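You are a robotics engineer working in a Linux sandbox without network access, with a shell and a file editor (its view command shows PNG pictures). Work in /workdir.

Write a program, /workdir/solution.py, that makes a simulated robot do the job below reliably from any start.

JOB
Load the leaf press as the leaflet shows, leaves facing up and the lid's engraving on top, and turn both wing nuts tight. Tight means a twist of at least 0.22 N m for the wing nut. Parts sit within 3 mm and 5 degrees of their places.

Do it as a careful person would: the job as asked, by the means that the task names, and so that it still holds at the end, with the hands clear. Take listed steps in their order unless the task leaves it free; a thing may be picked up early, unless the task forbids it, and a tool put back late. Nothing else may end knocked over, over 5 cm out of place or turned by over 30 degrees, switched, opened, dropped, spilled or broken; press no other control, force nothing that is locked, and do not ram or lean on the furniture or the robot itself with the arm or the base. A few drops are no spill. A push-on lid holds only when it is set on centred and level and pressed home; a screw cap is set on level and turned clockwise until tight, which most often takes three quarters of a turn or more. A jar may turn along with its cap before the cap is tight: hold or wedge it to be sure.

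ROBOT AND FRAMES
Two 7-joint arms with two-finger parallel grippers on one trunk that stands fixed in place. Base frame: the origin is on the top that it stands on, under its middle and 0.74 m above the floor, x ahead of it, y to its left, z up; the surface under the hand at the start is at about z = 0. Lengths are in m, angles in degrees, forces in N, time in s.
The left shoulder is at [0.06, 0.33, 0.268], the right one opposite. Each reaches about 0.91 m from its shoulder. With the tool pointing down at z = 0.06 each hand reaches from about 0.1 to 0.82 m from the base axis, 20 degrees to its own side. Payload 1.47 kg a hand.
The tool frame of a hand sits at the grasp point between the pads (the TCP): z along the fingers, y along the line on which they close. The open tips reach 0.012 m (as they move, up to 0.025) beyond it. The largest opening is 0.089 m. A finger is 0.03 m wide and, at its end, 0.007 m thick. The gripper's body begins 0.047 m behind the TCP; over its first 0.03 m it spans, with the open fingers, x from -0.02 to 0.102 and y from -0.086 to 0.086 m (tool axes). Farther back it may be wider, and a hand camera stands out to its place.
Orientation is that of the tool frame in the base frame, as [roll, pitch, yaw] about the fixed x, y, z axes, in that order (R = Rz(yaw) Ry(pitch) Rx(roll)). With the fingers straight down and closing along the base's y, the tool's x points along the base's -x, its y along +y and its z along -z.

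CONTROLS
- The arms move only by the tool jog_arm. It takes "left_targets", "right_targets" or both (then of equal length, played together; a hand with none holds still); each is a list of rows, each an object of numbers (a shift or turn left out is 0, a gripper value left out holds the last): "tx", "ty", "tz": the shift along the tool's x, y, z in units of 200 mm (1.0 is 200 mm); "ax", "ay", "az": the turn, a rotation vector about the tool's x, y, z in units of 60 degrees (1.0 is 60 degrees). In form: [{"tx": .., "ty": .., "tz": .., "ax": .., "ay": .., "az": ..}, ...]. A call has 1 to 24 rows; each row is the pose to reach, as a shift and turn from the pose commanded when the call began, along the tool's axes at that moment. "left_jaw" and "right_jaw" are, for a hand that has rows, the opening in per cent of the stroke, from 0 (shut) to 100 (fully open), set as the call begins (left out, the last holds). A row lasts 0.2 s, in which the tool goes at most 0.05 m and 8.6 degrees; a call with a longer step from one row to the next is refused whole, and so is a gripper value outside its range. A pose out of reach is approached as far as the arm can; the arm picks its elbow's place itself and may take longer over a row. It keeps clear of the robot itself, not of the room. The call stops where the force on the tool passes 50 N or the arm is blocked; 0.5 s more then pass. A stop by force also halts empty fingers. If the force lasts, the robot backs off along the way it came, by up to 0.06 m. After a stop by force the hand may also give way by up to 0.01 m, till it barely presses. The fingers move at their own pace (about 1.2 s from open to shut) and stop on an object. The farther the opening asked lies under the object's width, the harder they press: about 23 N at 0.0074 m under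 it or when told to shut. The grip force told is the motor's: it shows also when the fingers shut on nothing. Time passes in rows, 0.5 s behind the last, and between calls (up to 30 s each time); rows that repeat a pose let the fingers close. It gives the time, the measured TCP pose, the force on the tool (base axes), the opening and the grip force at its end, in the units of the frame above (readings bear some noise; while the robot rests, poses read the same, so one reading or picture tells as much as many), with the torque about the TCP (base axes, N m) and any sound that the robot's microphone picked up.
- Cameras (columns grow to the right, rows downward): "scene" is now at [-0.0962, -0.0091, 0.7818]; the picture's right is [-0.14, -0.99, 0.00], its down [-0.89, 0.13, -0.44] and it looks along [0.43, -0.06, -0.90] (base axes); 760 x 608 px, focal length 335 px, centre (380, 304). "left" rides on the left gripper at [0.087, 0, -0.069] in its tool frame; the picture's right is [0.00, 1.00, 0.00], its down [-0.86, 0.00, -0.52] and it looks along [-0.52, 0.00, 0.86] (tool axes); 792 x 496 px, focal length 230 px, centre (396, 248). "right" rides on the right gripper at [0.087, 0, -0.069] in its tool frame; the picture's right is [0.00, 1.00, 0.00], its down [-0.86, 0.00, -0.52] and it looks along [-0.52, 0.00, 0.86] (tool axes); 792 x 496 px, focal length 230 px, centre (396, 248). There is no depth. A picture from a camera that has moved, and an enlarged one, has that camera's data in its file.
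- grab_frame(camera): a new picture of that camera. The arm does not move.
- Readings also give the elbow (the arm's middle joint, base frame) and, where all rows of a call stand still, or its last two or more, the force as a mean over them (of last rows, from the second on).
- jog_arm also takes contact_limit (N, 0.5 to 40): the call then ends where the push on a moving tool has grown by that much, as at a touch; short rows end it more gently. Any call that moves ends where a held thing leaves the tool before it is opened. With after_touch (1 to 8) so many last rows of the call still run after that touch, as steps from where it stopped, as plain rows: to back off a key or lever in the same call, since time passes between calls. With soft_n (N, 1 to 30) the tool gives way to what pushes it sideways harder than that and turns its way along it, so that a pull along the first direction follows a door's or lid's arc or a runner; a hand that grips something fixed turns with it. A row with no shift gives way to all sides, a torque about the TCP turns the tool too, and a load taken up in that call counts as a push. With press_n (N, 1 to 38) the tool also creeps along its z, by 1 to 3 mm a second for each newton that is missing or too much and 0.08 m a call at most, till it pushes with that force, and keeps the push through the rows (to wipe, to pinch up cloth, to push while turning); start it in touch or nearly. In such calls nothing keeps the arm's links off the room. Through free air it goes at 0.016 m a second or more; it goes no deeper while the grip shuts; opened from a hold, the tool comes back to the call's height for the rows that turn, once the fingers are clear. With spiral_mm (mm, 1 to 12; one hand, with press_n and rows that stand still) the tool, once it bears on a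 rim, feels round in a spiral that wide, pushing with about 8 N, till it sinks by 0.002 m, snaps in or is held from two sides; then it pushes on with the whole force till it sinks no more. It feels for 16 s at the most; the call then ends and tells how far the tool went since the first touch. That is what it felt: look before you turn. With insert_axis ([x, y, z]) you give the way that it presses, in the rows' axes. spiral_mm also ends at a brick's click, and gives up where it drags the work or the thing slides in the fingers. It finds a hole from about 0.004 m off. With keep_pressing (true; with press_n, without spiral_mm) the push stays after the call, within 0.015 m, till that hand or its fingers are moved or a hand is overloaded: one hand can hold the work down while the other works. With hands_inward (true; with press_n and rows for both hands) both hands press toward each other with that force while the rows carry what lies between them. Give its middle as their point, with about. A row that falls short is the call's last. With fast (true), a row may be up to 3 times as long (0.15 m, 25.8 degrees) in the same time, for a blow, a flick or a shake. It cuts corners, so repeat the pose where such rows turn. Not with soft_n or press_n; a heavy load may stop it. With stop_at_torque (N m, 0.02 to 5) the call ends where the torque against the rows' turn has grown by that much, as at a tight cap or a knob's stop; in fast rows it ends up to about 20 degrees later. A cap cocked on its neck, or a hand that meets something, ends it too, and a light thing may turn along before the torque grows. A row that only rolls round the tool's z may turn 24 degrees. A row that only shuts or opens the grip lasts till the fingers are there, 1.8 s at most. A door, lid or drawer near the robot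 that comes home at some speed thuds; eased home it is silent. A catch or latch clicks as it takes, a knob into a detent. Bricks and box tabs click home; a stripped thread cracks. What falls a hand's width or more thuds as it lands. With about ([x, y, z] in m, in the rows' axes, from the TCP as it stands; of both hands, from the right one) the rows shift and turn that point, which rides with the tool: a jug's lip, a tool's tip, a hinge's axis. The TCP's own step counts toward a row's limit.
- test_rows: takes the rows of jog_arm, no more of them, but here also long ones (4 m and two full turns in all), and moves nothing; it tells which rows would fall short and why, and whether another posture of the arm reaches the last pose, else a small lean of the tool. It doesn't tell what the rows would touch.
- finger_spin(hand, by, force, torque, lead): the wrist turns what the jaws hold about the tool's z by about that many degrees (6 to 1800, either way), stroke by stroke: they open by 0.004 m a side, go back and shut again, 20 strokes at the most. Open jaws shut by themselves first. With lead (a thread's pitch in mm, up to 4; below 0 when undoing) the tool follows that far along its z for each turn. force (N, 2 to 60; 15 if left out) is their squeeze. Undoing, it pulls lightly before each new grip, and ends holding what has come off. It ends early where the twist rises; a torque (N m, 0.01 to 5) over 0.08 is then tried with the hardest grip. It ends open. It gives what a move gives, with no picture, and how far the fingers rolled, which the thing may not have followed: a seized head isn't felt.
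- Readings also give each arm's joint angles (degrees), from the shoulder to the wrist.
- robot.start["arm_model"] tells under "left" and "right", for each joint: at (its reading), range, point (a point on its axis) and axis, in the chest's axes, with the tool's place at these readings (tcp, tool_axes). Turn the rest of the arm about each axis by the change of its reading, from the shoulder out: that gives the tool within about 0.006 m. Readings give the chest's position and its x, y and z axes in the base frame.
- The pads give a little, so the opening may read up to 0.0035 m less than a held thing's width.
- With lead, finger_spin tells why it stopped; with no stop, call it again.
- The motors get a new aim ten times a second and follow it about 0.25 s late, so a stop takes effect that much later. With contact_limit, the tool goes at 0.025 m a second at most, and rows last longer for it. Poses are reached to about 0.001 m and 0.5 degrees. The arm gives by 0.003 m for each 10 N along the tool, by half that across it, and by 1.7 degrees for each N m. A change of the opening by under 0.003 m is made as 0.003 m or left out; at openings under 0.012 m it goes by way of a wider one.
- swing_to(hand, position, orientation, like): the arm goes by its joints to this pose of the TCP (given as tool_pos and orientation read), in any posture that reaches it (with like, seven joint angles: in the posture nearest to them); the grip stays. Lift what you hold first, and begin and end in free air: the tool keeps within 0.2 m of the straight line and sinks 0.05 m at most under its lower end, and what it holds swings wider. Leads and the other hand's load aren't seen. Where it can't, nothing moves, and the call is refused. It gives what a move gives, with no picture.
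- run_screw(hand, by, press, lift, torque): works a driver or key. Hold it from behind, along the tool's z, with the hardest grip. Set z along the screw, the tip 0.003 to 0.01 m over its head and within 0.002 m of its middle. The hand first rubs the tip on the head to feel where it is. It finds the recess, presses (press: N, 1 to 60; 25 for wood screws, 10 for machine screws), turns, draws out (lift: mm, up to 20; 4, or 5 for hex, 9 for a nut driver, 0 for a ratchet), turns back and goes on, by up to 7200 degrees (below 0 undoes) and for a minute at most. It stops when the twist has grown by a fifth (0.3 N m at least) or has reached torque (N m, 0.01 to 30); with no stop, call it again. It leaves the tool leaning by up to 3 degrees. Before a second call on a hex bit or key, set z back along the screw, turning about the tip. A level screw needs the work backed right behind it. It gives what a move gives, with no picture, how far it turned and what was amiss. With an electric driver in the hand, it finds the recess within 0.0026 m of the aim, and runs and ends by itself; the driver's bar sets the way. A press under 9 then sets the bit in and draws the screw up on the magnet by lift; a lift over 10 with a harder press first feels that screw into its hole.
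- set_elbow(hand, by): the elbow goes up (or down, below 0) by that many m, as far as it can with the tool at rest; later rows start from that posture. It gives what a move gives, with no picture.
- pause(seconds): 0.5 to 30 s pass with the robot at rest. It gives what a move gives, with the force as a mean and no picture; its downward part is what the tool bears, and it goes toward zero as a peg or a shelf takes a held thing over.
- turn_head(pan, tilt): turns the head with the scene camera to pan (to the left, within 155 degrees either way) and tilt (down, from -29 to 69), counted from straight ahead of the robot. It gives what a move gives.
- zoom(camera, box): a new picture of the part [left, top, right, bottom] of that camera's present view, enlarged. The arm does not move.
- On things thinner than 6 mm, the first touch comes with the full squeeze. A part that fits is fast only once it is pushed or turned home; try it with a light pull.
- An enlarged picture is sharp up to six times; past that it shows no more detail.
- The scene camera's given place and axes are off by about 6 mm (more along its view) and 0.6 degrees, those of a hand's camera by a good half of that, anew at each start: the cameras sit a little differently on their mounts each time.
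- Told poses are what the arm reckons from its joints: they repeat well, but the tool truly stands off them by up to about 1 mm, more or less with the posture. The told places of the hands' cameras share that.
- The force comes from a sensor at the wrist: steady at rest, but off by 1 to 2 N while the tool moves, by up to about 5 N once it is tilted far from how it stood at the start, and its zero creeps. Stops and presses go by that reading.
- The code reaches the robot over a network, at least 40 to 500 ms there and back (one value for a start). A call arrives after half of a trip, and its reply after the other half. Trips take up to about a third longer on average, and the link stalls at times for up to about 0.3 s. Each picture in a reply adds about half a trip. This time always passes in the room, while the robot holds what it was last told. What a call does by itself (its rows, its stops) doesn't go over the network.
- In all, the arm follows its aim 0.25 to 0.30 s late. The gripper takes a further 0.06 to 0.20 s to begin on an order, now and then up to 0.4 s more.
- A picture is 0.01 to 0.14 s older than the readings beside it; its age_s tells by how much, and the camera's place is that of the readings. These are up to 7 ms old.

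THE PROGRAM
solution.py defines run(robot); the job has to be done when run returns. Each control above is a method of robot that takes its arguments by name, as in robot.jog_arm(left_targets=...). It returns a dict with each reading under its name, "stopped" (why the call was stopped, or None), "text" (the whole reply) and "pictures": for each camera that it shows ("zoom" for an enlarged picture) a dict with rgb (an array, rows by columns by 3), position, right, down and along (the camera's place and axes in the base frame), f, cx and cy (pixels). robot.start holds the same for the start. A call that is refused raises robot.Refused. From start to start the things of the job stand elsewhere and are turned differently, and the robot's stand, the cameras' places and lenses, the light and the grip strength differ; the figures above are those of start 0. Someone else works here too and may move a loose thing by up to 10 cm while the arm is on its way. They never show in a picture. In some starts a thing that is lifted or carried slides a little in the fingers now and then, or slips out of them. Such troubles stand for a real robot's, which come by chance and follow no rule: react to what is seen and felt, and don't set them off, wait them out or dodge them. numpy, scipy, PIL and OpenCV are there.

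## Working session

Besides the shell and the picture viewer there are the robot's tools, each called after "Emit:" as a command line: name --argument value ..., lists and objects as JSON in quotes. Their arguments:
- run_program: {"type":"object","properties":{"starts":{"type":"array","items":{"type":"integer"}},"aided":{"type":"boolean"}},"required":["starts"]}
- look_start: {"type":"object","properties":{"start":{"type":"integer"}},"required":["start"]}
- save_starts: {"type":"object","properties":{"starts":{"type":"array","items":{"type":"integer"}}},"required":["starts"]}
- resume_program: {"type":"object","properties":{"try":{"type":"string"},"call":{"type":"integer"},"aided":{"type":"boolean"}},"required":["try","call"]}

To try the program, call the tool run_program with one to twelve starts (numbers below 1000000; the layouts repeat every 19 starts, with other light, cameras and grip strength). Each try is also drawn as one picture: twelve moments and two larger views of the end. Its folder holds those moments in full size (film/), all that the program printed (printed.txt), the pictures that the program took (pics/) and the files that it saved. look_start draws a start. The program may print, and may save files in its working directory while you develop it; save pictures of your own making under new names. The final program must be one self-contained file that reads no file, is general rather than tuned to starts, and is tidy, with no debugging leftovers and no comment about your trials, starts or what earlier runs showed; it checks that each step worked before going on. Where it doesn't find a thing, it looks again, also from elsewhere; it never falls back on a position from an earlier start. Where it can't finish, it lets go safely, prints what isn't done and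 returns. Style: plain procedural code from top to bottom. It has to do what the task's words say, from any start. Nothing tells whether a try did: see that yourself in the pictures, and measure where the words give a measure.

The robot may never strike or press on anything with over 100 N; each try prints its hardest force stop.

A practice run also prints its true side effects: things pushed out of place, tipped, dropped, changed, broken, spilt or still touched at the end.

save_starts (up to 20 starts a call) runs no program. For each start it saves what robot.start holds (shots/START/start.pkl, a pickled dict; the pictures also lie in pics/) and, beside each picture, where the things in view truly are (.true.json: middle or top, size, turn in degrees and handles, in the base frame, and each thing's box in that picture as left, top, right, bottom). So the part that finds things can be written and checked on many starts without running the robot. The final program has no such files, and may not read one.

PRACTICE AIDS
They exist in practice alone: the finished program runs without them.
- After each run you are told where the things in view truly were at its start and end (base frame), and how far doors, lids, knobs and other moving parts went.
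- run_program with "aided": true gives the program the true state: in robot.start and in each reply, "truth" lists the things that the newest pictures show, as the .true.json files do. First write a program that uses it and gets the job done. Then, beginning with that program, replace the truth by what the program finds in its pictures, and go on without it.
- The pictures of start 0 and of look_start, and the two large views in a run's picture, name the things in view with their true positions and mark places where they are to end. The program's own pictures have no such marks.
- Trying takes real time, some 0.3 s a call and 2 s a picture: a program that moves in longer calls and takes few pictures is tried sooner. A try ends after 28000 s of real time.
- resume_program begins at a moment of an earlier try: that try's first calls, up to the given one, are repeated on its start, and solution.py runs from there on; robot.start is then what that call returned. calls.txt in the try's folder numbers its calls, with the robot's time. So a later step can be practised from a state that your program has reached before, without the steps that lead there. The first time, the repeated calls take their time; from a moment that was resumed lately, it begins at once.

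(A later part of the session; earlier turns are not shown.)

```bash
cd /workdir/my; cat parts/j_job.py
```

```text
# ---------------------------------------------------------------- the steps of the job

def place_press():
    """Sees to it that the press stands along the board's free middle, with no nut beside it."""
    for _ in range(5):
        take_stock()
        press, board = loose("base")[0], state["board"]
        x, y, _ = to_local(board, press["at"])
        good = -0.03 < x < 0.07 and abs(y) < 0.025 and abs(wrap(heading(board["axes"].T @ press["axes"][:, 0]) - 90, 180)) < 15
        places = [dict(press, cost=-1)] * int(good and lean_of(press) < 2)
        places += [dict(press, at=from_local(board, [x, 0, THICK["base"]]), axes=board["axes"] @ turn("z", 90), cost=abs(x - 0.02) * 10)
                   for x in np.arange(-0.02, 0.061, 0.01)]

        def in_the_way(place):
            return [thing for thing in state["things"] if thing["kind"] not in ("base", "washer")
                    and min(gap_to(place, point) for point in top_points(thing)[::5]) < (0.022 if thing["kind"] == "nut" else 0.012)]

        place = min(places, key=lambda place: place["cost"] + sum(2 if thing["kind"] == "nut" else 5 for thing in in_the_way(place)))
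        nuts = [thing for thing in in_the_way(place) if thing["kind"] == "nut"]
        if nuts:
            nut = max(nuts, key=lambda nut: gap_to(press, nut["at"]))
            examine(use(hands_for(nut["at"])[0]), nut)
            move_nut(nut, top_points(place))
        elif place["cost"] < 0:
            return
        else:
            move_press(press, place)
    raise Trouble("the press doesn't stand clear")


def plan_plate_pick(plate):
    """Looks at a plate and returns a hand and a grip for it, an upright one if either hand has one."""
    for most_cost in (1.8, np.inf):
        for hand in hands_for(plate["at"]):
            examine(use(hand), plate)
            grip = first_in_reach(hand, [grip for grip in plate_grips(hand, plate) if grip["cost"] < most_cost], 50)
            if grip:
                return hand, grip
    raise Trouble(f"neither hand can get at the {plate['kind']}")


def move_press(press, place):
    hand, grip = plan_plate_pick(press)
    pick(hand, press, grip)
    poses = [tool_for(dict(place, axes=place["axes"] @ turn("z", flip))) for flip in (0, 180)]
    option = first_in_reach(hand, by_cost([{"poses": [pose], "cost": abs(wrist_angle(hand, pose) - state[hand + "_joint angles"][6])} for pose in poses]))
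    if option is None:
        raise Trouble("the base's place is out of reach")
    set_down(hand, option["poses"][0], low_carry(hand, option["poses"][0]))
    examine(hand, press)


def measure_held_plate(hand, holes):
    """Finds how the plate sits in the fingers from its edges, and from its near hole while that is empty. Returns the picture."""
    width, height = 2 * state["lens"][hand][2]
    view = photo(hand, (0.21 * width, 0, 0.79 * width, 0.58 * height))
    shape, plate = outline(LENGTH, WIDTH, holes), held_thing()
    if plate["kind"] == "felt":
        shape[:, 1] *= (state[hand + "_opening"] + 0.0005) / WIDTH  # the squeeze narrows it all along
    shape = shape[to_local(tool(hand), from_local(plate, shape[:, :3]))[:, 0] > 0.025]
    plate = fit_outline([view], plate, shape, (0.007, 0.004, 0.002, 0.0008), (0.006, 0.006, 0.002, 0.05, 0.05, 0.05))
    if support(view, plate, shape, 0.0008) < 0.35:
        raise Trouble(f"the {plate['kind']} doesn't sit in the fingers as it should")
    state["held"].update(at=to_local(tool(hand), plate["at"]), axes=tool(hand)["axes"].T @ plate["axes"])
    return view


def search_pattern(pose):
    """The pose itself, then poses a little beside it."""
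    shifts = sorted(((x, y) for x in range(-3, 4) for y in range(-1, 2)), key=lambda shift: np.hypot(shift[0], 1.2 * shift[1]))
    return [offset(pose, turn("z", yaw_of(pose)) @ [0.001 * x, 0.001 * y, 0]) for x, y in shifts[:17]]


def slip_over_bolts(hand, place):
    """From the place at which the held thing would rest on the bolts' tips, feels its way down past them."""
    for trial in search_pattern(place):
        start = offset(tool_for(trial), 0.003 * UP)
        carry(hand, start, 0)
        align(hand, start)
        feel(hand, -0.012 * UP, 3)
        if held_thing()["kind"] in THICK:
            measure_held_plate(hand, holes=False)
        thing = held_thing()
        if thing["at"][2] < place["at"][2] - 0.0045 and lean_of(thing) < 3.5:
            return
        move(hand, [offset(tool(hand), UP * (place["at"][2] + 0.004 + 0.0015 * lean_of(thing) - thing["at"][2]))])
    raise Trouble(f"the {state['held']['thing']['kind']} doesn't go over the bolts")


def lower_to(hand, height):
    """Lowers the held thing along the bolts till it lies with its top at a height."""
    drop = held_thing()["at"][2] - height
    if drop > 0.008:
        feel(hand, UP * (0.005 - drop), 8, 0.003)
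    feel(hand, UP * (height - 0.001 - held_thing()["at"][2]), 3)
    if held_thing()["at"][2] > height + 0.008:
        raise Trouble(f"the {state['held']['thing']['kind']} sticks on the bolts")
    release(hand)


def lay_plate(kind):
    place_press()
    press = loose("base")[0]
    plate = min(loose(kind), key=lambda plate: plate["at"][1])
    hand, grip = plan_plate_pick(plate)
    if press.get("seen_by") != hand:
        examine(hand, press)
    pick(hand, plate, grip)
    press["seen_by"] = None
    tips = bolt_tips(press)
    places = [{"at": tips.mean(0) + THICK[kind] * UP, "axes": press["axes"] @ turn("z", flip)} for flip in (0, 180)]
    place = min(places, key=lambda place: abs(wrap(yaw_of(tool_for(place)) - 90 * SIDE[hand])))
    ahead = -turn("z", yaw_of(tool_for(place)))[:, 0]
    near = max(tips, key=lambda tip: tip @ ahead)
    sight = near - from_local(tool_for(place), state["camera"][hand])
    hidden = (0.008 + THICK[kind]) * max(sight @ ahead / -sight[2] + 0.3, 0)
    carry(hand, offset(tool_for(place), 0.008 * UP - (0.028 + hidden) * ahead))
    seen = find_bolt(measure_held_plate(hand, holes=True), near, 0.003)
    if seen is None:
        raise Trouble("the press isn't where it was")
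    slip_over_bolts(hand, offset(place, seen - near))
    lower_to(hand, stack_top()["at"][2] + THICK[kind])
    forget(plate)
    state["needed"].remove(kind)
    state.update(top=kind, stack=state["stack"] + THICK[kind])


def check_stack():
    """Sees that the newest layer lies flat on the others, with both bolts through it."""
    take_stock()
    press = loose("base")[0]
    examine(use(min(SIDE, key=lambda hand: tool(hand)["at"][2])), press)
    if lean_of(press) > 2:
        raise Trouble(f"the {state['top']} doesn't lie flat")


def load_layer(number):
    if state["stack"] < sum(THICK[kind] for kind in LAYERS[:number]) - 0.001:
        lay_plate(LAYERS[number - 1])
    check_stack()


def hand_for_bolt(end):
    return "left" if from_shoulder("left", bolt_tips(loose("base")[0])[end])[0] < 0.69 else "right"


def free_bolt(hand, end):
    """The tip of a bolt, seen from straight above."""
    press = loose("base")[0]
    for _ in range(2):
        tip = bolt_tips(press)[end]
        look_down_on(hand, tip, 0.15)
        seen = find_bolt(close_up(hand, tip, 0.012), tip, 0.005)
        if seen is not None:
            return seen
        examine(hand, press)
    raise Trouble("can't make out the bolt")


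def pick_washer(washer, hands):
    """Takes a washer by its rim with the first of the hands that can, and tells which that is."""
    for hand in hands:
        examine(use(hand), washer)
        points, grips = obstacles(washer["at"], washer), []
        for yaw in range(0, 360, 30):
            pose = pointing_down(washer["at"] + UP * (fingertip(WASHER_SIZE) - WASHER_THICK - 0.001), yaw)
            spare = room(pose, points, 0.034, WASHER_SIZE) - 0.0004
            if spare > -0.002:
                grips.append({"poses": [backed_off(pose, max(-spare, 0))], "opening": 0.034, "width": WASHER_SIZE, "least": 0.019,
                              "squeeze": 0.0, "on_floor": spare < 0.001, "cost": abs(wrap(yaw - yaw_of(tool(hand))))})
        grip = first_in_reach(hand, by_cost(grips))
        if grip:
            pick(hand, washer, grip)
            state["held"]["back"] = tool_for({"at": stack_top()["at"] + WASHER_THICK * UP, "axes": held_thing()["axes"]})
            return hand
    raise Trouble("neither hand can get at a washer")


def load_washer(end):
    take_stock()
    hand = hand_for_bolt(end)
    washer = max(loose("washer"), key=lambda washer: (washer["at"][2] > 0.045, from_shoulder("right", washer["at"])[0]))
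    first = pick_washer(washer, (hand, other_than(hand)))
    if first != hand:
        set_down(first, state["held"]["back"])
        pick_washer(washer, (hand,))
    tip = free_bolt(hand, end)
    place = {"at": tip + WASHER_THICK * UP, "axes": held_thing()["axes"]}
    carry(hand, offset(tool_for(place), 0.01 * UP))
    slip_over_bolts(hand, place)
    seat = np.r_[tip[:2], stack_top()["at"][2] + WASHER_THICK]
    lower_to(hand, seat[2])
    forget(washer)
    seen = washer_in_view(hand, seat)
    if seen is None or np.linalg.norm(seen["at"] - seat) > 0.0025:
        raise Trouble("the washer doesn't lie round its bolt")
    state["needed"].remove("washer")


def stand_up(nut):
    """Pinches a nut by its wing tips and, with the left hand tilted nearly level, stands it on the lid. False if it can't be pinched so."""
    grip = first_in_reach("left", pinches(nut, obstacles(nut["at"], nut)))
    if grip is None:
        return False
    pick("left", nut, grip)
    spot, options = from_local(stack_top(), [-0.012, 0.005, 0]), []
    distance, bearing = from_shoulder("left", spot)
    before = np.r_[SHOULDER["left"], CARRY_HEIGHT] + min(distance, 0.62) * turn("z", bearing)[:, 0]
    for tilt in (86, 83, 80, 77):
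        for yaw in (135, 128, 142, 121, 150):
            pose = pointing_down(spot, yaw, tilt)
            body = to_local(tool("left"), top_points(held_thing())) @ pose["axes"].T
            pose["at"] = spot - np.r_[body[:, :2].mean(0), body[:, 2].min()]
            options.append({"poses": [pointing_down(before, yaw), pose]})
    option = first_in_reach("left", options)
    if option is None:
        raise Trouble("the left hand can't be tilted over the lid")
    carry("left", option["poses"][0])
    set_down("left", option["poses"][1])
    move("left", option["poses"][:1])
    return True


def over_wings(hand, nut):
    """The pose in which the fingers close on the flats of an upright nut's wings, with room in the wrist to turn it clockwise."""
    poses = [pointing_down(nut["at"] + NUT_GRIP_HEIGHT * UP, heading(nut["axes"][:, 0]) + flip) for flip in (0, 180)]
    return min(poses, key=lambda pose: abs(wrist_angle(hand, pose) - 70 * SIDE[hand]))


def come_round_nut(hand, pose):
    travel(hand, hover_over(pose), NUT_OPENING)
    descend(hand, pose)
    if feel(hand, UP * (pose["at"][2] - tool(hand)["at"][2]), 3):
        raise Trouble("a finger came down on the wing nut")


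def close_on_wings(hand):
    if not 0.002 < set_jaws(hand, 0) < 0.005:
        set_jaws(hand, NUT_OPENING)
        raise Trouble("the fingers didn't close on the wings")


def pick_upright(hand, nut):
    """Centres an upright nut under the hand by a pinch on its tips, then takes it by the wings. False if there is no room for that."""
    flats, points = over_wings(hand, nut), obstacles(nut["at"], nut)
    turning = [dict(flats, axes=turn("z", angle) @ flats["axes"]) for angle in (-90, -60, -30, 0)]
    if min(room(pose, points, NUT_OPENING) for pose in turning) < 0.001 or not first_in_reach(hand, [{"poses": turning[::3]}]):
        return False
    come_round_nut(hand, turning[0])
    span = set_jaws(hand, NUT_SPAN - 0.004)
    gripped = state[hand + "_gripper_force"] > 2
    set_jaws(hand, NUT_OPENING)
    if not gripped or abs(span - NUT_SPAN) > 0.002:
        raise Trouble("the wing nut isn't between the fingers")
    jog(hand, [dict(tool(hand), axes=tool(hand)["axes"] @ turn("z", -15 * min(row, 6))) for row in range(1, 9)])
    close_on_wings(hand)
    pose = tool(hand)
    state["held"] = {"hand": hand, "thing": nut, "back": pose, "opening": NUT_OPENING,
                     "at": np.array([0, 0, pose["at"][2] - nut["at"][2]]), "axes": pose["axes"].T @ level(nut["at"], pose["axes"])["axes"]}
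    return True


def start_nut(hand, end):
    """Sets the held nut on a bolt, till a light pull shows that the thread holds it."""
    tip = free_bolt(hand, end)
    pose = pointing_down(tip + UP * (NUT_HEIGHT / 2 + state["held"]["at"][2]), from_shoulder(hand, tip)[1] + 270)
    carry(hand, offset(pose, 0.012 * UP))
    for trial in search_pattern(pose)[:9]:
        start = offset(trial, 0.004 * UP)
        carry(hand, start, 0)
        align(hand, start)
        unloaded = control("pause", seconds=0.6)[hand + "_ft_force"][2]
        if feel(hand, -0.008 * UP, 3):
            seated = tool(hand)
            move(hand, [offset(seated, 0.004 * UP)])
            if control("pause", seconds=0.6)[hand + "_ft_force"][2] < unloaded - 0.7:
                move(hand, [offset(seated, 0.0005 * UP)])
                forget(state["held"]["thing"])
                state["held"] = None
                state["needed"].remove("nut")
                state["nuts_on"][end] = 0.0
                return
        move(hand, [offset(tool(hand), UP * (start["at"][2] - tool(hand)["at"][2]))])
    raise Trouble("the wing nut doesn't take the thread")


def twist(hand, angle, count, sink=0.0, **options):
    """Turns the hand clockwise about its own axis, and lowers its aim, in so many rows. A loaded arm stretches, so the aim draws in a little."""
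    start = tool(hand)
    way = -UP - 0.15 * turn("z", from_shoulder(hand, start["at"])[1])[:, 0]
    return jog(hand, [{"at": start["at"] + way * sink * part, "axes": start["axes"] @ turn("z", angle * part)}
                      for part in np.arange(1, count + 1) / count], **options)


def tighten(hand, unloaded):
    """Presses on a seated nut, turns it on in small steps and tells whether the twist grew to that of a tight one."""
    twist(hand, 0, 2, 2 * PRESS_DEPTH)
    for _ in range(15):
        twist(hand, 1.2, 2)
        tight = state[hand + "_wrist_torque"][2] - unloaded >= TIGHT
        if tight:
            break
    twist(hand, 0, 2, -2 * PRESS_DEPTH)
    return tight


def run_down(hand, end):
    """Turns the nut between the fingers clockwise, half a turn a grip, till it is tight. Pressing down keeps the press from turning along."""
    grip, unloaded = tool(hand), state[hand + "_wrist_torque"][2]
    while state["nuts_on"][end] < FREE_TURN + 3 * 360:
        parts = 1 if state["nuts_on"][end] < FREE_TURN - 300 else 2
        stroke = min(180, SIDE[hand] * state[hand + "_joint angles"][6] + 160)
        twist(hand, 0, 2, parts * PRESS_DEPTH)
        seated = any(twist(hand, stroke / parts, 11 * parts, stop_at_torque=SEATED) for _ in range(parts))
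        if seated:
            tight = tighten(hand, unloaded)
        else:
            twist(hand, 0, 2, -parts * PRESS_DEPTH)
        turned = (yaw_of(grip) - yaw_of(tool(hand)) + 90) % 360 - 90
        state["nuts_on"][end] += turned
        set_jaws(hand, NUT_OPENING)
        unloaded = state[hand + "_wrist_torque"][2]
        if seated and tight:
            move(hand, [hover_over(tool(hand))])
            if state["nuts_on"][end] < FREE_TURN - 360:
                raise Trouble("the wing nut jams before it is down")
            return
        grip = over_wings(hand, {"at": grip["at"] - UP * (NUT_GRIP_HEIGHT + PITCH * turned / 360), "axes": turn("z", yaw_of(tool(hand)))})
        move(hand, [grip])
        close_on_wings(hand)
    raise Trouble("the wing nut doesn't get tight")


def take_nut_on_bolt(hand, end):
    """Finds the wings of a nut that is already on its bolt, and closes the fingers on them."""
    middle = bolt_tips(loose("base")[0])[end]
    middle[2] = max(middle[2] - PITCH * state["nuts_on"][end] / 360, stack_top()["at"][2] + WASHER_THICK) + NUT_HEIGHT / 2
    look_down_on(use(hand), middle, 0.15)
    wings = find_wings(close_up(hand, middle, 0.03), middle)
    if wings is None:
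        del state["nuts_on"][end]
        state["needed"].append("nut")
        raise Trouble("the wing nut isn't on its bolt")
    come_round_nut(hand, over_wings(hand, {"at": middle, "axes": turn("z", wings)}))
    close_on_wings(hand)


def fetch_nut(hand):
    """Gets a loose nut upright into a hand: by way of a free spot if need be, onto its wing tips, then onto its foot."""
    tipped = None
    for _ in range(8):
        take_stock()
        nut = min(loose("nut"), key=lambda nut: (lean_of(nut) > 30, np.linalg.norm(nut["at"] - stack_top()["at"])))
        in_reach = from_shoulder("left", nut["at"])[0] < 0.69
        looking = hand if nut["at"][2] > 0.045 else "left" if in_reach else "right"
        examine(use(looking), nut)
        lean = lean_of(nut)
        if lean < 30 and looking == hand and pick_upright(hand, nut):
            return
        if 65 < lean < 105 and in_reach and tipped is not nut and tip_over(use("left"), nut):
            tipped = nut
        elif not (105 <= lean < 122 and in_reach and use("left") and stand_up(nut)):
            tipped = None
            move_nut(nut, np.zeros((0, 3)))
    raise Trouble("the wing nut doesn't stand up")


def load_nut(end):
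    take_stock()
    examine(use(hand_for_bolt(end)), loose("base")[0])
    hand = hand_for_bolt(end)
    if end in state["nuts_on"]:
        take_nut_on_bolt(hand, end)
    else:
        fetch_nut(hand)
        start_nut(hand, end)
    run_down(hand, end)


def persist(step, *arguments):
    """Does a step, and after a mishap does it again."""
    for attempts_left in range(6, -1, -1):
        try:
            return step(*arguments)
        except Trouble as trouble:
            if not attempts_left:
                raise
            print(f"Trying again: {trouble}.")
            recover()


def begin(robot):
    state.clear()
    state.update(robot.start, robot=robot, things=[], held=None, top="base", stack=0.0, nuts_on={}, turning_line=0.32,
                 needed=[*LAYERS, "washer", "washer", "base", "nut", "nut"], random=np.random.default_rng(0),
                 gain={}, mount={}, camera={}, lens={})
    for hand in SIDE:
        picture, pose = robot.start["pictures"][hand], tool(hand)
        state["gain"][hand], state["mount"][hand] = np.ones(3), np.zeros(6)
        state["camera"][hand] = to_local(pose, picture["position"])
        state["lens"][hand] = (pose["axes"].T @ np.column_stack([picture["right"], picture["down"], picture["along"]]),
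                               picture["f"], np.array([picture["cx"], picture["cy"]]))


def run(robot):
    begin(robot)
    steps = [("set up the left camera", prepare, "left"), ("set up the right camera", prepare, "right")]
    steps += [(f"lay layer {number} ({kind})", load_layer, number) for number, kind in enumerate(LAYERS, 1)]
    steps += [(f"lay the {side} washer", load_washer, end) for end, side in enumerate(("right", "left"))]
    steps += [(f"screw on the {side} wing nut", load_nut, end) for end, side in enumerate(("right", "left"))]
    for done, (_, step, argument) in enumerate(steps):
        try:
            persist(step, argument)
        except Trouble as trouble:
            print(f"Stopped: {trouble}. Not done: " + "; ".join(name for name, _, _ in steps[done:]) + ".")
            break
    else:
        print("The leaf press is loaded and both wing nuts are tight.")
    for finish in (recover, lambda: park("left"), lambda: park("right")):
        try:
            finish()
        except Trouble as trouble:
            print(f"Couldn't get a hand clear: {trouble}.")
```

```bash
cd /workdir/my; cat parts/b_pics.py parts/c_plates.py parts/d_edges.py parts/e_nuts.py parts/f_round.py
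```

```text
# ---------------------------------------------------------------- pictures

def make_view(hand, picture):
    """A white-balanced picture with the camera's told place; state["mount"] holds the correction to that."""
    rgb = (picture["rgb"] * state["gain"][hand]).astype(np.float32)
    return {"rgb": rgb, "hand": hand, "f": picture["f"], "centre": np.array([picture["cx"], picture["cy"]]),
            "told_at": from_local(tool(hand), state["camera"][hand]),
            "told_axes": np.column_stack([picture["right"], picture["down"], picture["along"]])}


def camera(view, mount=None):
    mount = state["mount"][view["hand"]] if mount is None else mount
    return {"at": view["told_at"] + view["told_axes"] @ mount[:3],
            "axes": view["told_axes"] @ Rotation.from_rotvec(mount[3:]).as_matrix()}


def project(view, points, mount=None):
    local = to_local(camera(view, mount), points)
    return view["centre"] + view["f"] * local[..., :2] / np.maximum(local[..., 2:], 1e-3)


def sample(view, pixels, past_fingers=False):
    """Colours at a 2-D array of pixel places; NaN outside the picture and where the fingers may be in the way."""
    spots = np.clip(pixels - 0.5, -9, 9999).astype(np.float32)
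    colours = cv2.remap(view["rgb"], spots, None, cv2.INTER_LINEAR, borderValue=(np.nan,) * 3)
    if not past_fingers:
        colours[pixels[..., 1] - view["centre"][1] > 0.15 * view["f"]] = np.nan
    return colours


def grid(centre, half, step):
    """Level points round a centre, indexed [x, y]."""
    counts = np.round(np.broadcast_to(half, 2) / step).astype(int)
    x, y = np.meshgrid(*(np.arange(-n, n + 1) * step for n in counts), indexing="ij")
    return centre + np.stack([x, y, 0 * x], -1)


def top_view(views, points):
    """What the views show at a grid of points; later views lie over earlier ones."""
    picture = np.full(points.shape, np.nan, np.float32)
    for view in views:
        pixels = project(view, points)
        middle = np.array(points.shape[:2]) // 2
        shrink = np.linalg.norm(pixels[tuple(middle)] - pixels[tuple(middle + [0, 1])])
        if shrink > 1.2:
            view = dict(view, rgb=cv2.GaussianBlur(view["rgb"], (0, 0), 0.45 * min(shrink, 12)))
        colours = sample(view, pixels)
        picture = np.where(np.isfinite(colours), colours, picture)
    return picture


def peaks(score, spacing, floor, count):
    """Indices of the highest local maxima, best first."""
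    found = np.argwhere((score == maximum_filter(score, spacing)) & (score > floor))
    return [tuple(index) for index in found[np.argsort(-score[tuple(found.T)])][:count]]


# ---------------------------------------------------------------- the board and the plates: base, layers and lid

def ramp(value, low, high):
    return np.nan_to_num(np.clip((value - low) / (high - low), 0, 1))


def colour_masks(picture):
    """Soft masks of the colours that matter. The table, paler than the press, counts half as wood."""
    log = np.log(picture + 5)
    red, green, blue = np.moveaxis(log, -1, 0)
    masks = {"plain": ramp(np.ptp(log, axis=-1), 0.22, 0.12) * ramp(picture.max(-1), 45, 70),
             "teal": ramp(green - red, 0.1, 0.2) * ramp(blue - green, 0.3, 0.2) * ramp(blue - green, -0.2, -0.1),
             "red": ramp(red - green, 0.45, 0.6),
             "yellow": ramp(green - blue, 0.5, 0.7) * ramp(red - green, 0.0, 0.08),
             "green": ramp(green - blue, 0.15, 0.3) * ramp(green - red, 0.05, 0.15)}
    leaves = np.maximum.reduce([masks["red"], masks["yellow"], masks["green"]])
    masks["paper"] = np.maximum(masks["plain"], cv2.dilate(leaves, np.ones((3, 3))))
    warm = (ramp(red - blue, 0.1, 0.2) + ramp(red - blue - state["table_warmth"], 0.05, 0.13)) / 2
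    masks["wood"] = warm * (1 - leaves)
    return masks


def find_plates(views, centre, half):
    """The plates that lie about a centre, at about its height; of each kind the best match comes first."""
    step = 0.002
    points = grid(centre, half, step)
    picture = top_view(views, points)
    masks = dict(colour_masks(picture), light=np.nan_to_num(np.log(picture[..., 0] + 5)))
    shape, size = picture.shape[:2], int(np.hypot(*picture.shape[:2]))
    kinds = {"red": 0.4, "yellow": 0.4, "green": 0.4, "felt": 0.4, "lid": 0.2, "base": 0.17}
    best = {kind: np.zeros((2, *shape)) for kind in kinds}
    for yaw in range(0, 180, 3):
        warp = cv2.getRotationMatrix2D((shape[1] // 2, shape[0] // 2), -yaw, 1)
        warp[:, 2] += size // 2 - np.array(shape[::-1]) // 2
        turned = {name: cv2.warpAffine(mask.astype(np.float32), warp, (size, size)) for name, mask in masks.items()}

        def means(name, box, offsets, axis=0):
            mean = cv2.blur(turned[name], (round(box[1] / step) | 1, round(box[0] / step) | 1))
            return [np.roll(mean, round(offset / step), axis) for offset in offsets]

        def leaves(name):
            return means(name, (0.014, 0.014), (-0.026, 0.026))

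        def filled(name):
            inside = means(name, (0.032, 0.048), (-0.07, -0.035, 0, 0.035, 0.07))
            outside = means(name, (0.006, 0.05), (-0.098, 0.098)) + means(name, (0.17, 0.006), (-0.034, 0.034), 1)
            return np.min(inside, 0) - 0.5 * np.max(outside, 0) - 0.5 * np.mean(outside, 0)

        paper, wood = filled("paper"), filled("wood")
        face = np.min(means("light", (0.01, 0.04), (-0.056, 0.056)), 0)
        engraved = ramp(face - np.max(leaves("light"), 0), 0.1, 0.45)
        scores = {kind: paper * np.min(leaves(kind), 0) for kind in ("red", "yellow", "green")}
        scores.update(felt=paper * np.min(leaves("plain"), 0) * (face < np.log(185)),
                      lid=wood * engraved, base=wood * (1 - engraved))
        for kind, score in scores.items():
            score = cv2.warpAffine(score.astype(np.float32), warp, shape[::-1], flags=cv2.WARP_INVERSE_MAP | cv2.INTER_LINEAR)
            best[kind][1][score > best[kind][0]] = yaw
            best[kind][0] = np.maximum(best[kind][0], score)
    plates = []
    for kind, floor in kinds.items():
        score, yaw = best[kind]
        for index in peaks(gaussian_filter(score, 0.8), 21, floor, 4):
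            if not any(np.all(np.abs(to_local(other, points[index])[:2]) < (0.1, 0.02)) for other in plates):
                plates.append({"kind": kind, "at": points[index], "axes": turn("z", yaw[index]), "score": score[index]})
    return plates


def find_board(views):
    """The teal board, or None. What lies on it counts as board."""
    points = grid(np.array([0.3, -0.17, BOARD_TOP]), (0.26, 0.55), 0.002)
    teal = cv2.morphologyEx((colour_masks(top_view(views, points))["teal"] > 0.5).astype(np.uint8), cv2.MORPH_OPEN, np.ones((5, 5)))
    count, labels, stats, _ = cv2.connectedComponentsWithStats(teal)
    if count < 2:
        return None
    spots = points[labels == 1 + stats[1:, cv2.CC_STAT_AREA].argmax()]
    middle, size, yaw = cv2.minAreaRect(spots[:, :2].astype(np.float32))
    if abs(max(size) - BOARD_LENGTH) > 0.04 or abs(min(size) - BOARD_WIDTH) > 0.025:
        return None
    board = {"at": np.array([*middle, BOARD_TOP]), "axes": turn("z", wrap(yaw, 90))}
    return fit_level(views[:1], board, outline(BOARD_WIDTH, BOARD_LENGTH), (0.006, 0.004))


def balance_colours(view):
    """Takes the brightest patches on the table for white paper, and notes how warm the table then looks."""
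    picture = top_view([view], grid(np.array([0.3, -0.17, RISER_TOP]), (0.17, 0.5), 0.004)).reshape(-1, 3)
    picture = picture[np.isfinite(picture).all(1)]
    low, high = np.percentile(picture[:, 2], [94, 98])
    gain = 230 / np.median(picture[(picture[:, 2] >= low) & (picture[:, 2] <= high)], 0)
    state["gain"][view["hand"]] *= gain
    view["rgb"] *= gain
    warmth = np.log((picture[:, 0] * gain[0] + 5) / (picture[:, 2] * gain[2] + 5))
    state["table_warmth"] = np.median(warmth[warmth > 0.15])


# ---------------------------------------------------------------- fitting outlines to edges

def outline(length, width, holes=False):
    """Points on a rectangle's sides, and on the plates' holes, with their outward normals."""
    rows = []
    for side in (1, -1):
        rows += [(x, side * width / 2, 0, 0, side, 0) for x in np.linspace(0.01 - length / 2, length / 2 - 0.01, 41)]
        rows += [(side * length / 2, y, 0, side, 0, 0) for y in np.linspace(0.009 - width / 2, width / 2 - 0.009, 15)]
        for angle in np.radians(range(0, 360, 20)) if holes else ():
            x, y = np.cos(angle), np.sin(angle)
            rows.append((side * BOLT_SPACING / 2 + 0.00375 * x, 0.00375 * y, 0, -x, -y, 0))
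    return np.array(rows, float)


def find_edges(view, thing, shape, reach, mount=None, past_fingers=False):
    """Searches across each outline point for the place where the colour changes most."""
    points, normals = from_local(thing, shape[:, :3]), shape[:, 3:] @ thing["axes"].T
    tangents = np.cross(thing["axes"][:, 2], normals)
    offsets = np.linspace(-1.6 * reach, 1.6 * reach, 65)
    lines = points[:, None] + offsets[:, None] * normals[:, None]
    colours = np.mean([sample(view, project(view, lines + shift * tangents[:, None], mount), past_fingers)
                       for shift in (-0.0006, 0, 0.0006)], 0)
    pixels, along, across = (project(view, points + 1e-4 * way, mount) for way in (0, tangents, normals))
    direction = (along - pixels)[:, ::-1] * [1, -1]
    direction /= np.linalg.norm(direction, axis=1, keepdims=True) + 1e-9
    scale = np.sum((across - pixels) * direction, 1) * 1e4
    spread = np.clip(max(0.0003, 0.7 / np.median(np.abs(scale))) / (offsets[1] - offsets[0]), 1.5, 6)
    change = np.linalg.norm(gaussian_filter1d(colours, spread, 1, order=1), axis=2)[:, 11:-11] * spread * 2.5
    good = np.isfinite(change).all(1)
    change = np.nan_to_num(change)
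    best = change.argmax(1)
    good &= (best > 0) & (best < change.shape[1] - 1) & (change.max(1) > 12)
    before, peak, after = (change[good, best[good] + shift] for shift in (-1, 0, 1))
    found = offsets[11] + (best[good] + (after - before) / (4 * peak - 2 * before - 2 * after + 1e-9)) * (offsets[1] - offsets[0])
    side_shows = np.sum((camera(view, mount)["at"] - points) * normals, 1)[good] > 0
    return {"shape": shape[good], "weight": np.where(side_shows, 0.35, 1.0), "scale": scale[good], "direction": direction[good],
            "pixels": project(view, points[good] + found[:, None] * normals[good], mount)}


def edge_gaps(view, thing, edges, bloom, mount=None):
    """How far, in metres, the outline lies outside the edges found. Bright things look wider by bloom."""
    pixels = project(view, from_local(thing, edges["shape"][:, :3]), mount)
    return np.sum((pixels - edges["pixels"]) * edges["direction"], 1) / edges["scale"] + bloom


def tempered(gaps, tolerance):
    return np.sign(gaps) * np.sqrt(np.log1p((gaps / tolerance) ** 2))


def fit_outline(views, thing, shape, reaches, leeway, past_fingers=False):
    """Moves a thing, within about its leeway in six coordinates, till its outline lies on the edges in the views."""
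    leeway, step = np.r_[leeway, 0.0002], np.zeros(7)
    for reach in reaches:
        found = [find_edges(view, shifted(thing, step * leeway), shape, reach, None, past_fingers) for view in views]

        def gaps(step):
            moved = shifted(thing, step * leeway)
            return np.concatenate([edge_gaps(view, moved, edges, step[6] * leeway[6]) for view, edges in zip(views, found)])

        weight = np.concatenate([edges["weight"] for edges in found])
        step = least_squares(lambda step: np.r_[weight * tempered(gaps(step), reach / 8), step], step, diff_step=None).x
    return dict(shifted(thing, step * leeway), support=np.sum(np.abs(gaps(step)) < reach / 3) / len(shape) / len(views))


def fit_level(views, thing, shape, reaches):
    return fit_outline(views, thing, shape, reaches, (0.01, 0.01, 1e-7, 1e-7, 1e-7, 0.1))


def support(view, plate, shape, reach):
    """The share of a plate's sides or of its ends, whichever is less, at which the view has an edge."""
    edges = find_edges(view, plate, shape, reach)
    on_ends = edges["shape"][np.abs(edge_gaps(view, plate, edges, 0)) < reach / 2, 3] != 0
    return min(np.sum(on_ends) / np.sum(shape[:, 3] != 0), np.sum(~on_ends) / np.sum(shape[:, 3] == 0))


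def calibrate(views, plates):
    """Finds how a hand's camera truly sits on its mount from several views of plates at known heights."""
    hand, shape = views[0]["hand"], outline(LENGTH, WIDTH)
    leeway = np.r_[[0.008] * 3, [0.01] * 3, 0.0003, np.tile([0.02, 0.02, 0.1], len(plates))]
    step = np.zeros(len(leeway))

    def unpack(step):
        values = step * leeway
        moved = [shifted(plate, np.array([x, y, 0, 0, 0, yaw])) for plate, (x, y, yaw) in zip(plates, values[7:].reshape(-1, 3))]
        return values[:6], values[6], moved

    stages = [(count, reach) for count in range(1, len(views) + 1) for reach in (0.014 if count < 4 else 0.008, 0.005)]
    for count, reach in stages + [(len(views), 0.003), (len(views), 0.002)]:
        mount, _, moved = unpack(step)
        found = [(view, index, find_edges(view, plate, shape, reach, mount)) for view in views[:count] for index, plate in enumerate(moved)]
        weight = np.concatenate([edges["weight"] for _, _, edges in found])

        def gaps(step):
            mount, bloom, moved = unpack(step)
            return np.concatenate([edge_gaps(view, moved[index], edges, bloom, mount) for view, index, edges in found])

        step = least_squares(lambda step: np.r_[weight * tempered(gaps(step), reach / 6), step], step, max_nfev=12).x
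    state["mount"][hand] = unpack(step)[0]
    state["dbg"] = unpack(step), np.median(np.abs(gaps(step))), len(weight)
    return np.sum(np.abs(gaps(step)) < 0.0006) / len(shape) / len(plates) / len(views)


# ---------------------------------------------------------------- the wing nuts

def nut_surface():
    """Points of a wing nut about its middle (x along the wings, z toward their tips) with normals and areas."""
    rows, step = [], 0.0017
    for side in (1, -1):
        for x in np.arange(HUB_RADIUS + step / 2, NUT_SPAN / 2, step):
            for z in np.arange(step / 2, NUT_HEIGHT, step):
                if cv2.pointPolygonTest((WING * 1e3).astype(np.float32), (x * 1e3, z * 1e3), False) > 0:
                    rows += [(side * x, face * 0.0015, z, 0, face, 0, step ** 2) for face in (1, -1)]
        for start, end in zip(WING[:-1], WING[1:]):
            length = np.linalg.norm(end - start)
            count = int(length / 0.0025) + 1
            for x, z in start + np.outer((np.arange(count) + 0.5) / count, end - start):
                rows.append((side * x, 0, z, side * (end - start)[1] / length, 0, (start - end)[0] / length, 0.003 * length / count))
    for angle in np.radians(range(9, 360, 18)):
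        x, y, arc = np.cos(angle), np.sin(angle), np.radians(18)
        rows += [(HUB_RADIUS * x, HUB_RADIUS * y, part * HUB_HEIGHT, x, y, 0, HUB_RADIUS * arc * HUB_HEIGHT / 4) for part in (0.12, 0.37, 0.63, 0.88)]
        rows += [(r * x, r * y, z, 0, 0, way, r * arc * 0.0018) for r in (0.004, 0.0058) for z, way in ((0, -1), (HUB_HEIGHT, 1))]
    return (np.array(rows) - [0, 0, NUT_HEIGHT / 2, 0, 0, 0, 0]).astype(np.float32)


NUT = nut_surface()


def steel_mask(picture):
    """What is neither as warm as wood nor as cold as the board, like steel that mirrors the ceiling."""
    smooth = cv2.GaussianBlur(picture, (0, 0), 0.8)
    red, green, blue = np.moveaxis(np.log(smooth + 5), -1, 0)
    return (ramp(red - blue, 0.22, 0.08) * ramp(green - red, 0.23, 0.11) * ramp(smooth.max(-1), 40, 65)).astype(np.float32)


def small_things(mask, step):
    size = round(0.017 / step) | 1
    return cv2.morphologyEx(mask, cv2.MORPH_TOPHAT, cv2.getStructuringElement(cv2.MORPH_ELLIPSE, (size, size)))


def laid_flat(poses, lean, floor):
    """Poses (shift, rotation vector) changed as little as need be to rest on a floor, leaning so."""
    axes = Rotation.from_rotvec(poses[:, 3:]).as_matrix()
    yaw = np.degrees(np.arctan2(axes[:, 1, 0], axes[:, 0, 0])) + 180 * (axes[:, 2, 1] < 0)
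    height = floor - np.min(NUT[:, :3] @ turn("x", lean)[2])
    return np.c_[poses[:, :2], np.full(len(yaw), height), Rotation.from_euler("xz", np.c_[0 * yaw + lean, yaw], degrees=True).as_rotvec()]


def fit_nut(views, near, floors):
    """The pose of the nut near a place, resting between two floor heights, by a random search on close views."""
    step, half = 0.0005, 0.045
    points = grid(near, half, step)
    masks = [small_things(steel_mask(top_view([view], points)), step) for view in views]
    rays = [(near - camera(view)["at"]) / np.linalg.norm(near - camera(view)["at"]) for view in views]
    random = np.random.default_rng(0)

    def score(poses, blurred):
        axes = Rotation.from_rotvec(poses[:, 3:]).as_matrix().astype(np.float32)
        spots = axes @ NUT[:, :3].T + poses[:, :3, None].astype(np.float32)
        normals = axes @ NUT[:, 3:6].T
        total = 0
        for mask, ray in zip(blurred, np.float32(rays)):
            facing = -(ray @ normals)
            area = NUT[:, 6] * np.maximum(facing, 0) * np.clip((ray[2] + 2 * facing * normals[:, 2]) / 0.35, 0, 1)
            x, y = ((spots[:, axis] - spots[:, 2] * ray[axis] / ray[2] + half) / step for axis in (0, 1))
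            total = total + np.sum(area * (cv2.remap(mask, y, x, cv2.INTER_LINEAR) - 0.45), 1)
        lowest = spots[:, 2].min(1) + near[2]
        return total * 1e6 / len(views) - (np.abs(lowest - np.clip(lowest, *floors)) / 0.001) ** 2

    def search(poses, stages, lean=None, floor=None):
        for blur, spread, keep, copies in stages:
            poses = poses if lean is None else laid_flat(poses, lean, floor - near[2])
            scores = score(poses, [gaussian_filter(mask, blur) for mask in masks])
            best = poses[np.argsort(-scores)[:keep]]
            children = np.repeat(best, copies, 0)
            children[:, :3] += random.normal(0, 0.0015 * spread, (len(children), 3))
            jolt = Rotation.from_rotvec(random.normal(0, 0.2 * spread, (len(children), 3)))
            children[:, 3:] = (jolt * Rotation.from_rotvec(children[:, 3:])).as_rotvec()
            poses = np.r_[best, children]
        return {"kind": "nut", "at": near + best[0, :3], "axes": Rotation.from_rotvec(best[0, 3:]).as_matrix(), "score": scores.max()}

    blob = np.mean([gaussian_filter(mask, 0.004 / step) for mask in masks], 0)
    blob *= np.exp(-np.sum((points - near) ** 2, -1) / 0.04 ** 2)
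    middle = points[np.unravel_index(blob.argmax(), blob.shape)] - near
    poses = np.c_[middle + random.normal(0, (0.006, 0.006, 0.002), (6000, 3)), Rotation.random(6000, 0).as_rotvec()]
    stages = [(4, 1.0, 150, 8)] * 4 + [(2, 0.5, 80, 10)] * 5 + [(1, 0.25, 30, 12)] * 6 + [(0.6, 0.1, 10, 25)] * 5
    flat = max((search(poses[:1500], stages[2::2], lean, floor) for lean in NUT_LEANS for floor in set(floors)), key=lambda fit: fit["score"])
    free = search(poses, stages)
    return flat if flat["score"] > free["score"] - 12 else free


def find_wings(view, middle):
    """The heading of the wings of the upright nut with this middle, seen from above, or None."""
    step, scores = 0.0003, []
    points = grid(middle + UP * (NUT_HEIGHT / 2 - 0.001), 0.024, step)
    steel = steel_mask(top_view([view], points))
    for angle in range(180):
        spots = grid(np.zeros(3), (0.0175, 0.0036), (step * 2)) @ turn("z", angle).T
        x, y = (np.float32(spots[..., axis] / step + len(points) // 2) for axis in (0, 1))
        strip = cv2.remap(steel, y, x, cv2.INTER_LINEAR)
        ends = strip[:8].mean(0), strip[-8:].mean(0)
        scores.append(np.mean([end[4:-4].mean() - end[[0, -1]].mean() for end in ends]))
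    return int(np.argmax(gaussian_filter1d(scores, 2, mode="wrap"))) if max(scores) > 0.25 else None


# ---------------------------------------------------------------- bolts and washers

def ring_means(picture, step, inner, outer, offset=(0, 0), sectors=1):
    """For each place, the picture's means over the sectors of a ring round it."""
    count = int((outer + np.abs(offset).max()) / step) + 2
    x, y = (np.mgrid[-count:count + 1, -count:count + 1] * step - np.reshape(offset, (2, 1, 1)))
    radius, sector = np.hypot(x, y), np.floor(np.arctan2(y, x) / 2 / np.pi * sectors) % sectors
    ring = ramp(radius, inner - step / 2, inner + step / 2) * ramp(radius, outer + step / 2, outer - step / 2)
    kernels = [ring * (sector == index) for index in range(sectors)]
    return np.array([cv2.filter2D(picture, -1, (kernel / kernel.sum()).astype(np.float32)) for kernel in kernels])


def find_bolt(view, near, half):
    """A bolt's flat tip near a place, at that height: an even disc that stands out from the chamfer all round."""
    step = 0.00012
    points = grid(near, half + 0.004, step)
    light = np.nan_to_num(np.log(top_view([view], points).mean(2) + 20), nan=4.5).astype(np.float32)
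    inside = ring_means(light, step, 0.0012, 0.0019, sectors=12)
    outside = ring_means(light, step, 0.0021, 0.0026, sectors=12)
    middle = ring_means(light, step, -1, 0.0011)
    uneven = np.concatenate([inside, middle]).std(0)
    score = np.sqrt(np.abs(inside - outside) + 0.005).mean(0) ** 2 - 1.0 * uneven
    score[np.linalg.norm(points - near, axis=2) > half] = -1
    index = np.unravel_index(score.argmax(), score.shape)
    state["dbg"] = score[index]
    return points[index] if score[index] > 0.1 else None


def find_washers(views, centre, half):
    """The washers that lie about a centre, at about its height, best first."""
    step = 0.001 if np.max(half) > 0.05 else 0.0003
    points = grid(centre, half, step)
    steel = steel_mask(top_view(views, points))
    inside = ring_means(steel, step, 0.005, 0.0105, sectors=6)
    outside = ring_means(steel, step, 0.0118, 0.015, sectors=6)
    score = (inside - outside).mean(0) - 0.7 * (inside - outside).std(0)
    return [{"kind": "washer", "at": points[index], "axes": np.eye(3), "score": score[index]}
            for index in peaks(score, round(0.02 / step), 0.25, 6)]


def find_nut_spots(views, centre, half):
    """Places about a centre where a wing nut may lie, best first."""
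    points = grid(centre, half, 0.001)
    steel = small_things(steel_mask(top_view(views, points)), 0.001)
    steel = cv2.morphologyEx(steel, cv2.MORPH_OPEN, cv2.getStructuringElement(cv2.MORPH_ELLIPSE, (5, 5)))
    score = gaussian_filter(steel, 9) * 2 * np.pi * 81
    return [{"kind": "nut", "at": points[index], "axes": np.eye(3), "score": score[index]} for index in peaks(score, 21, 15, 40)]
```

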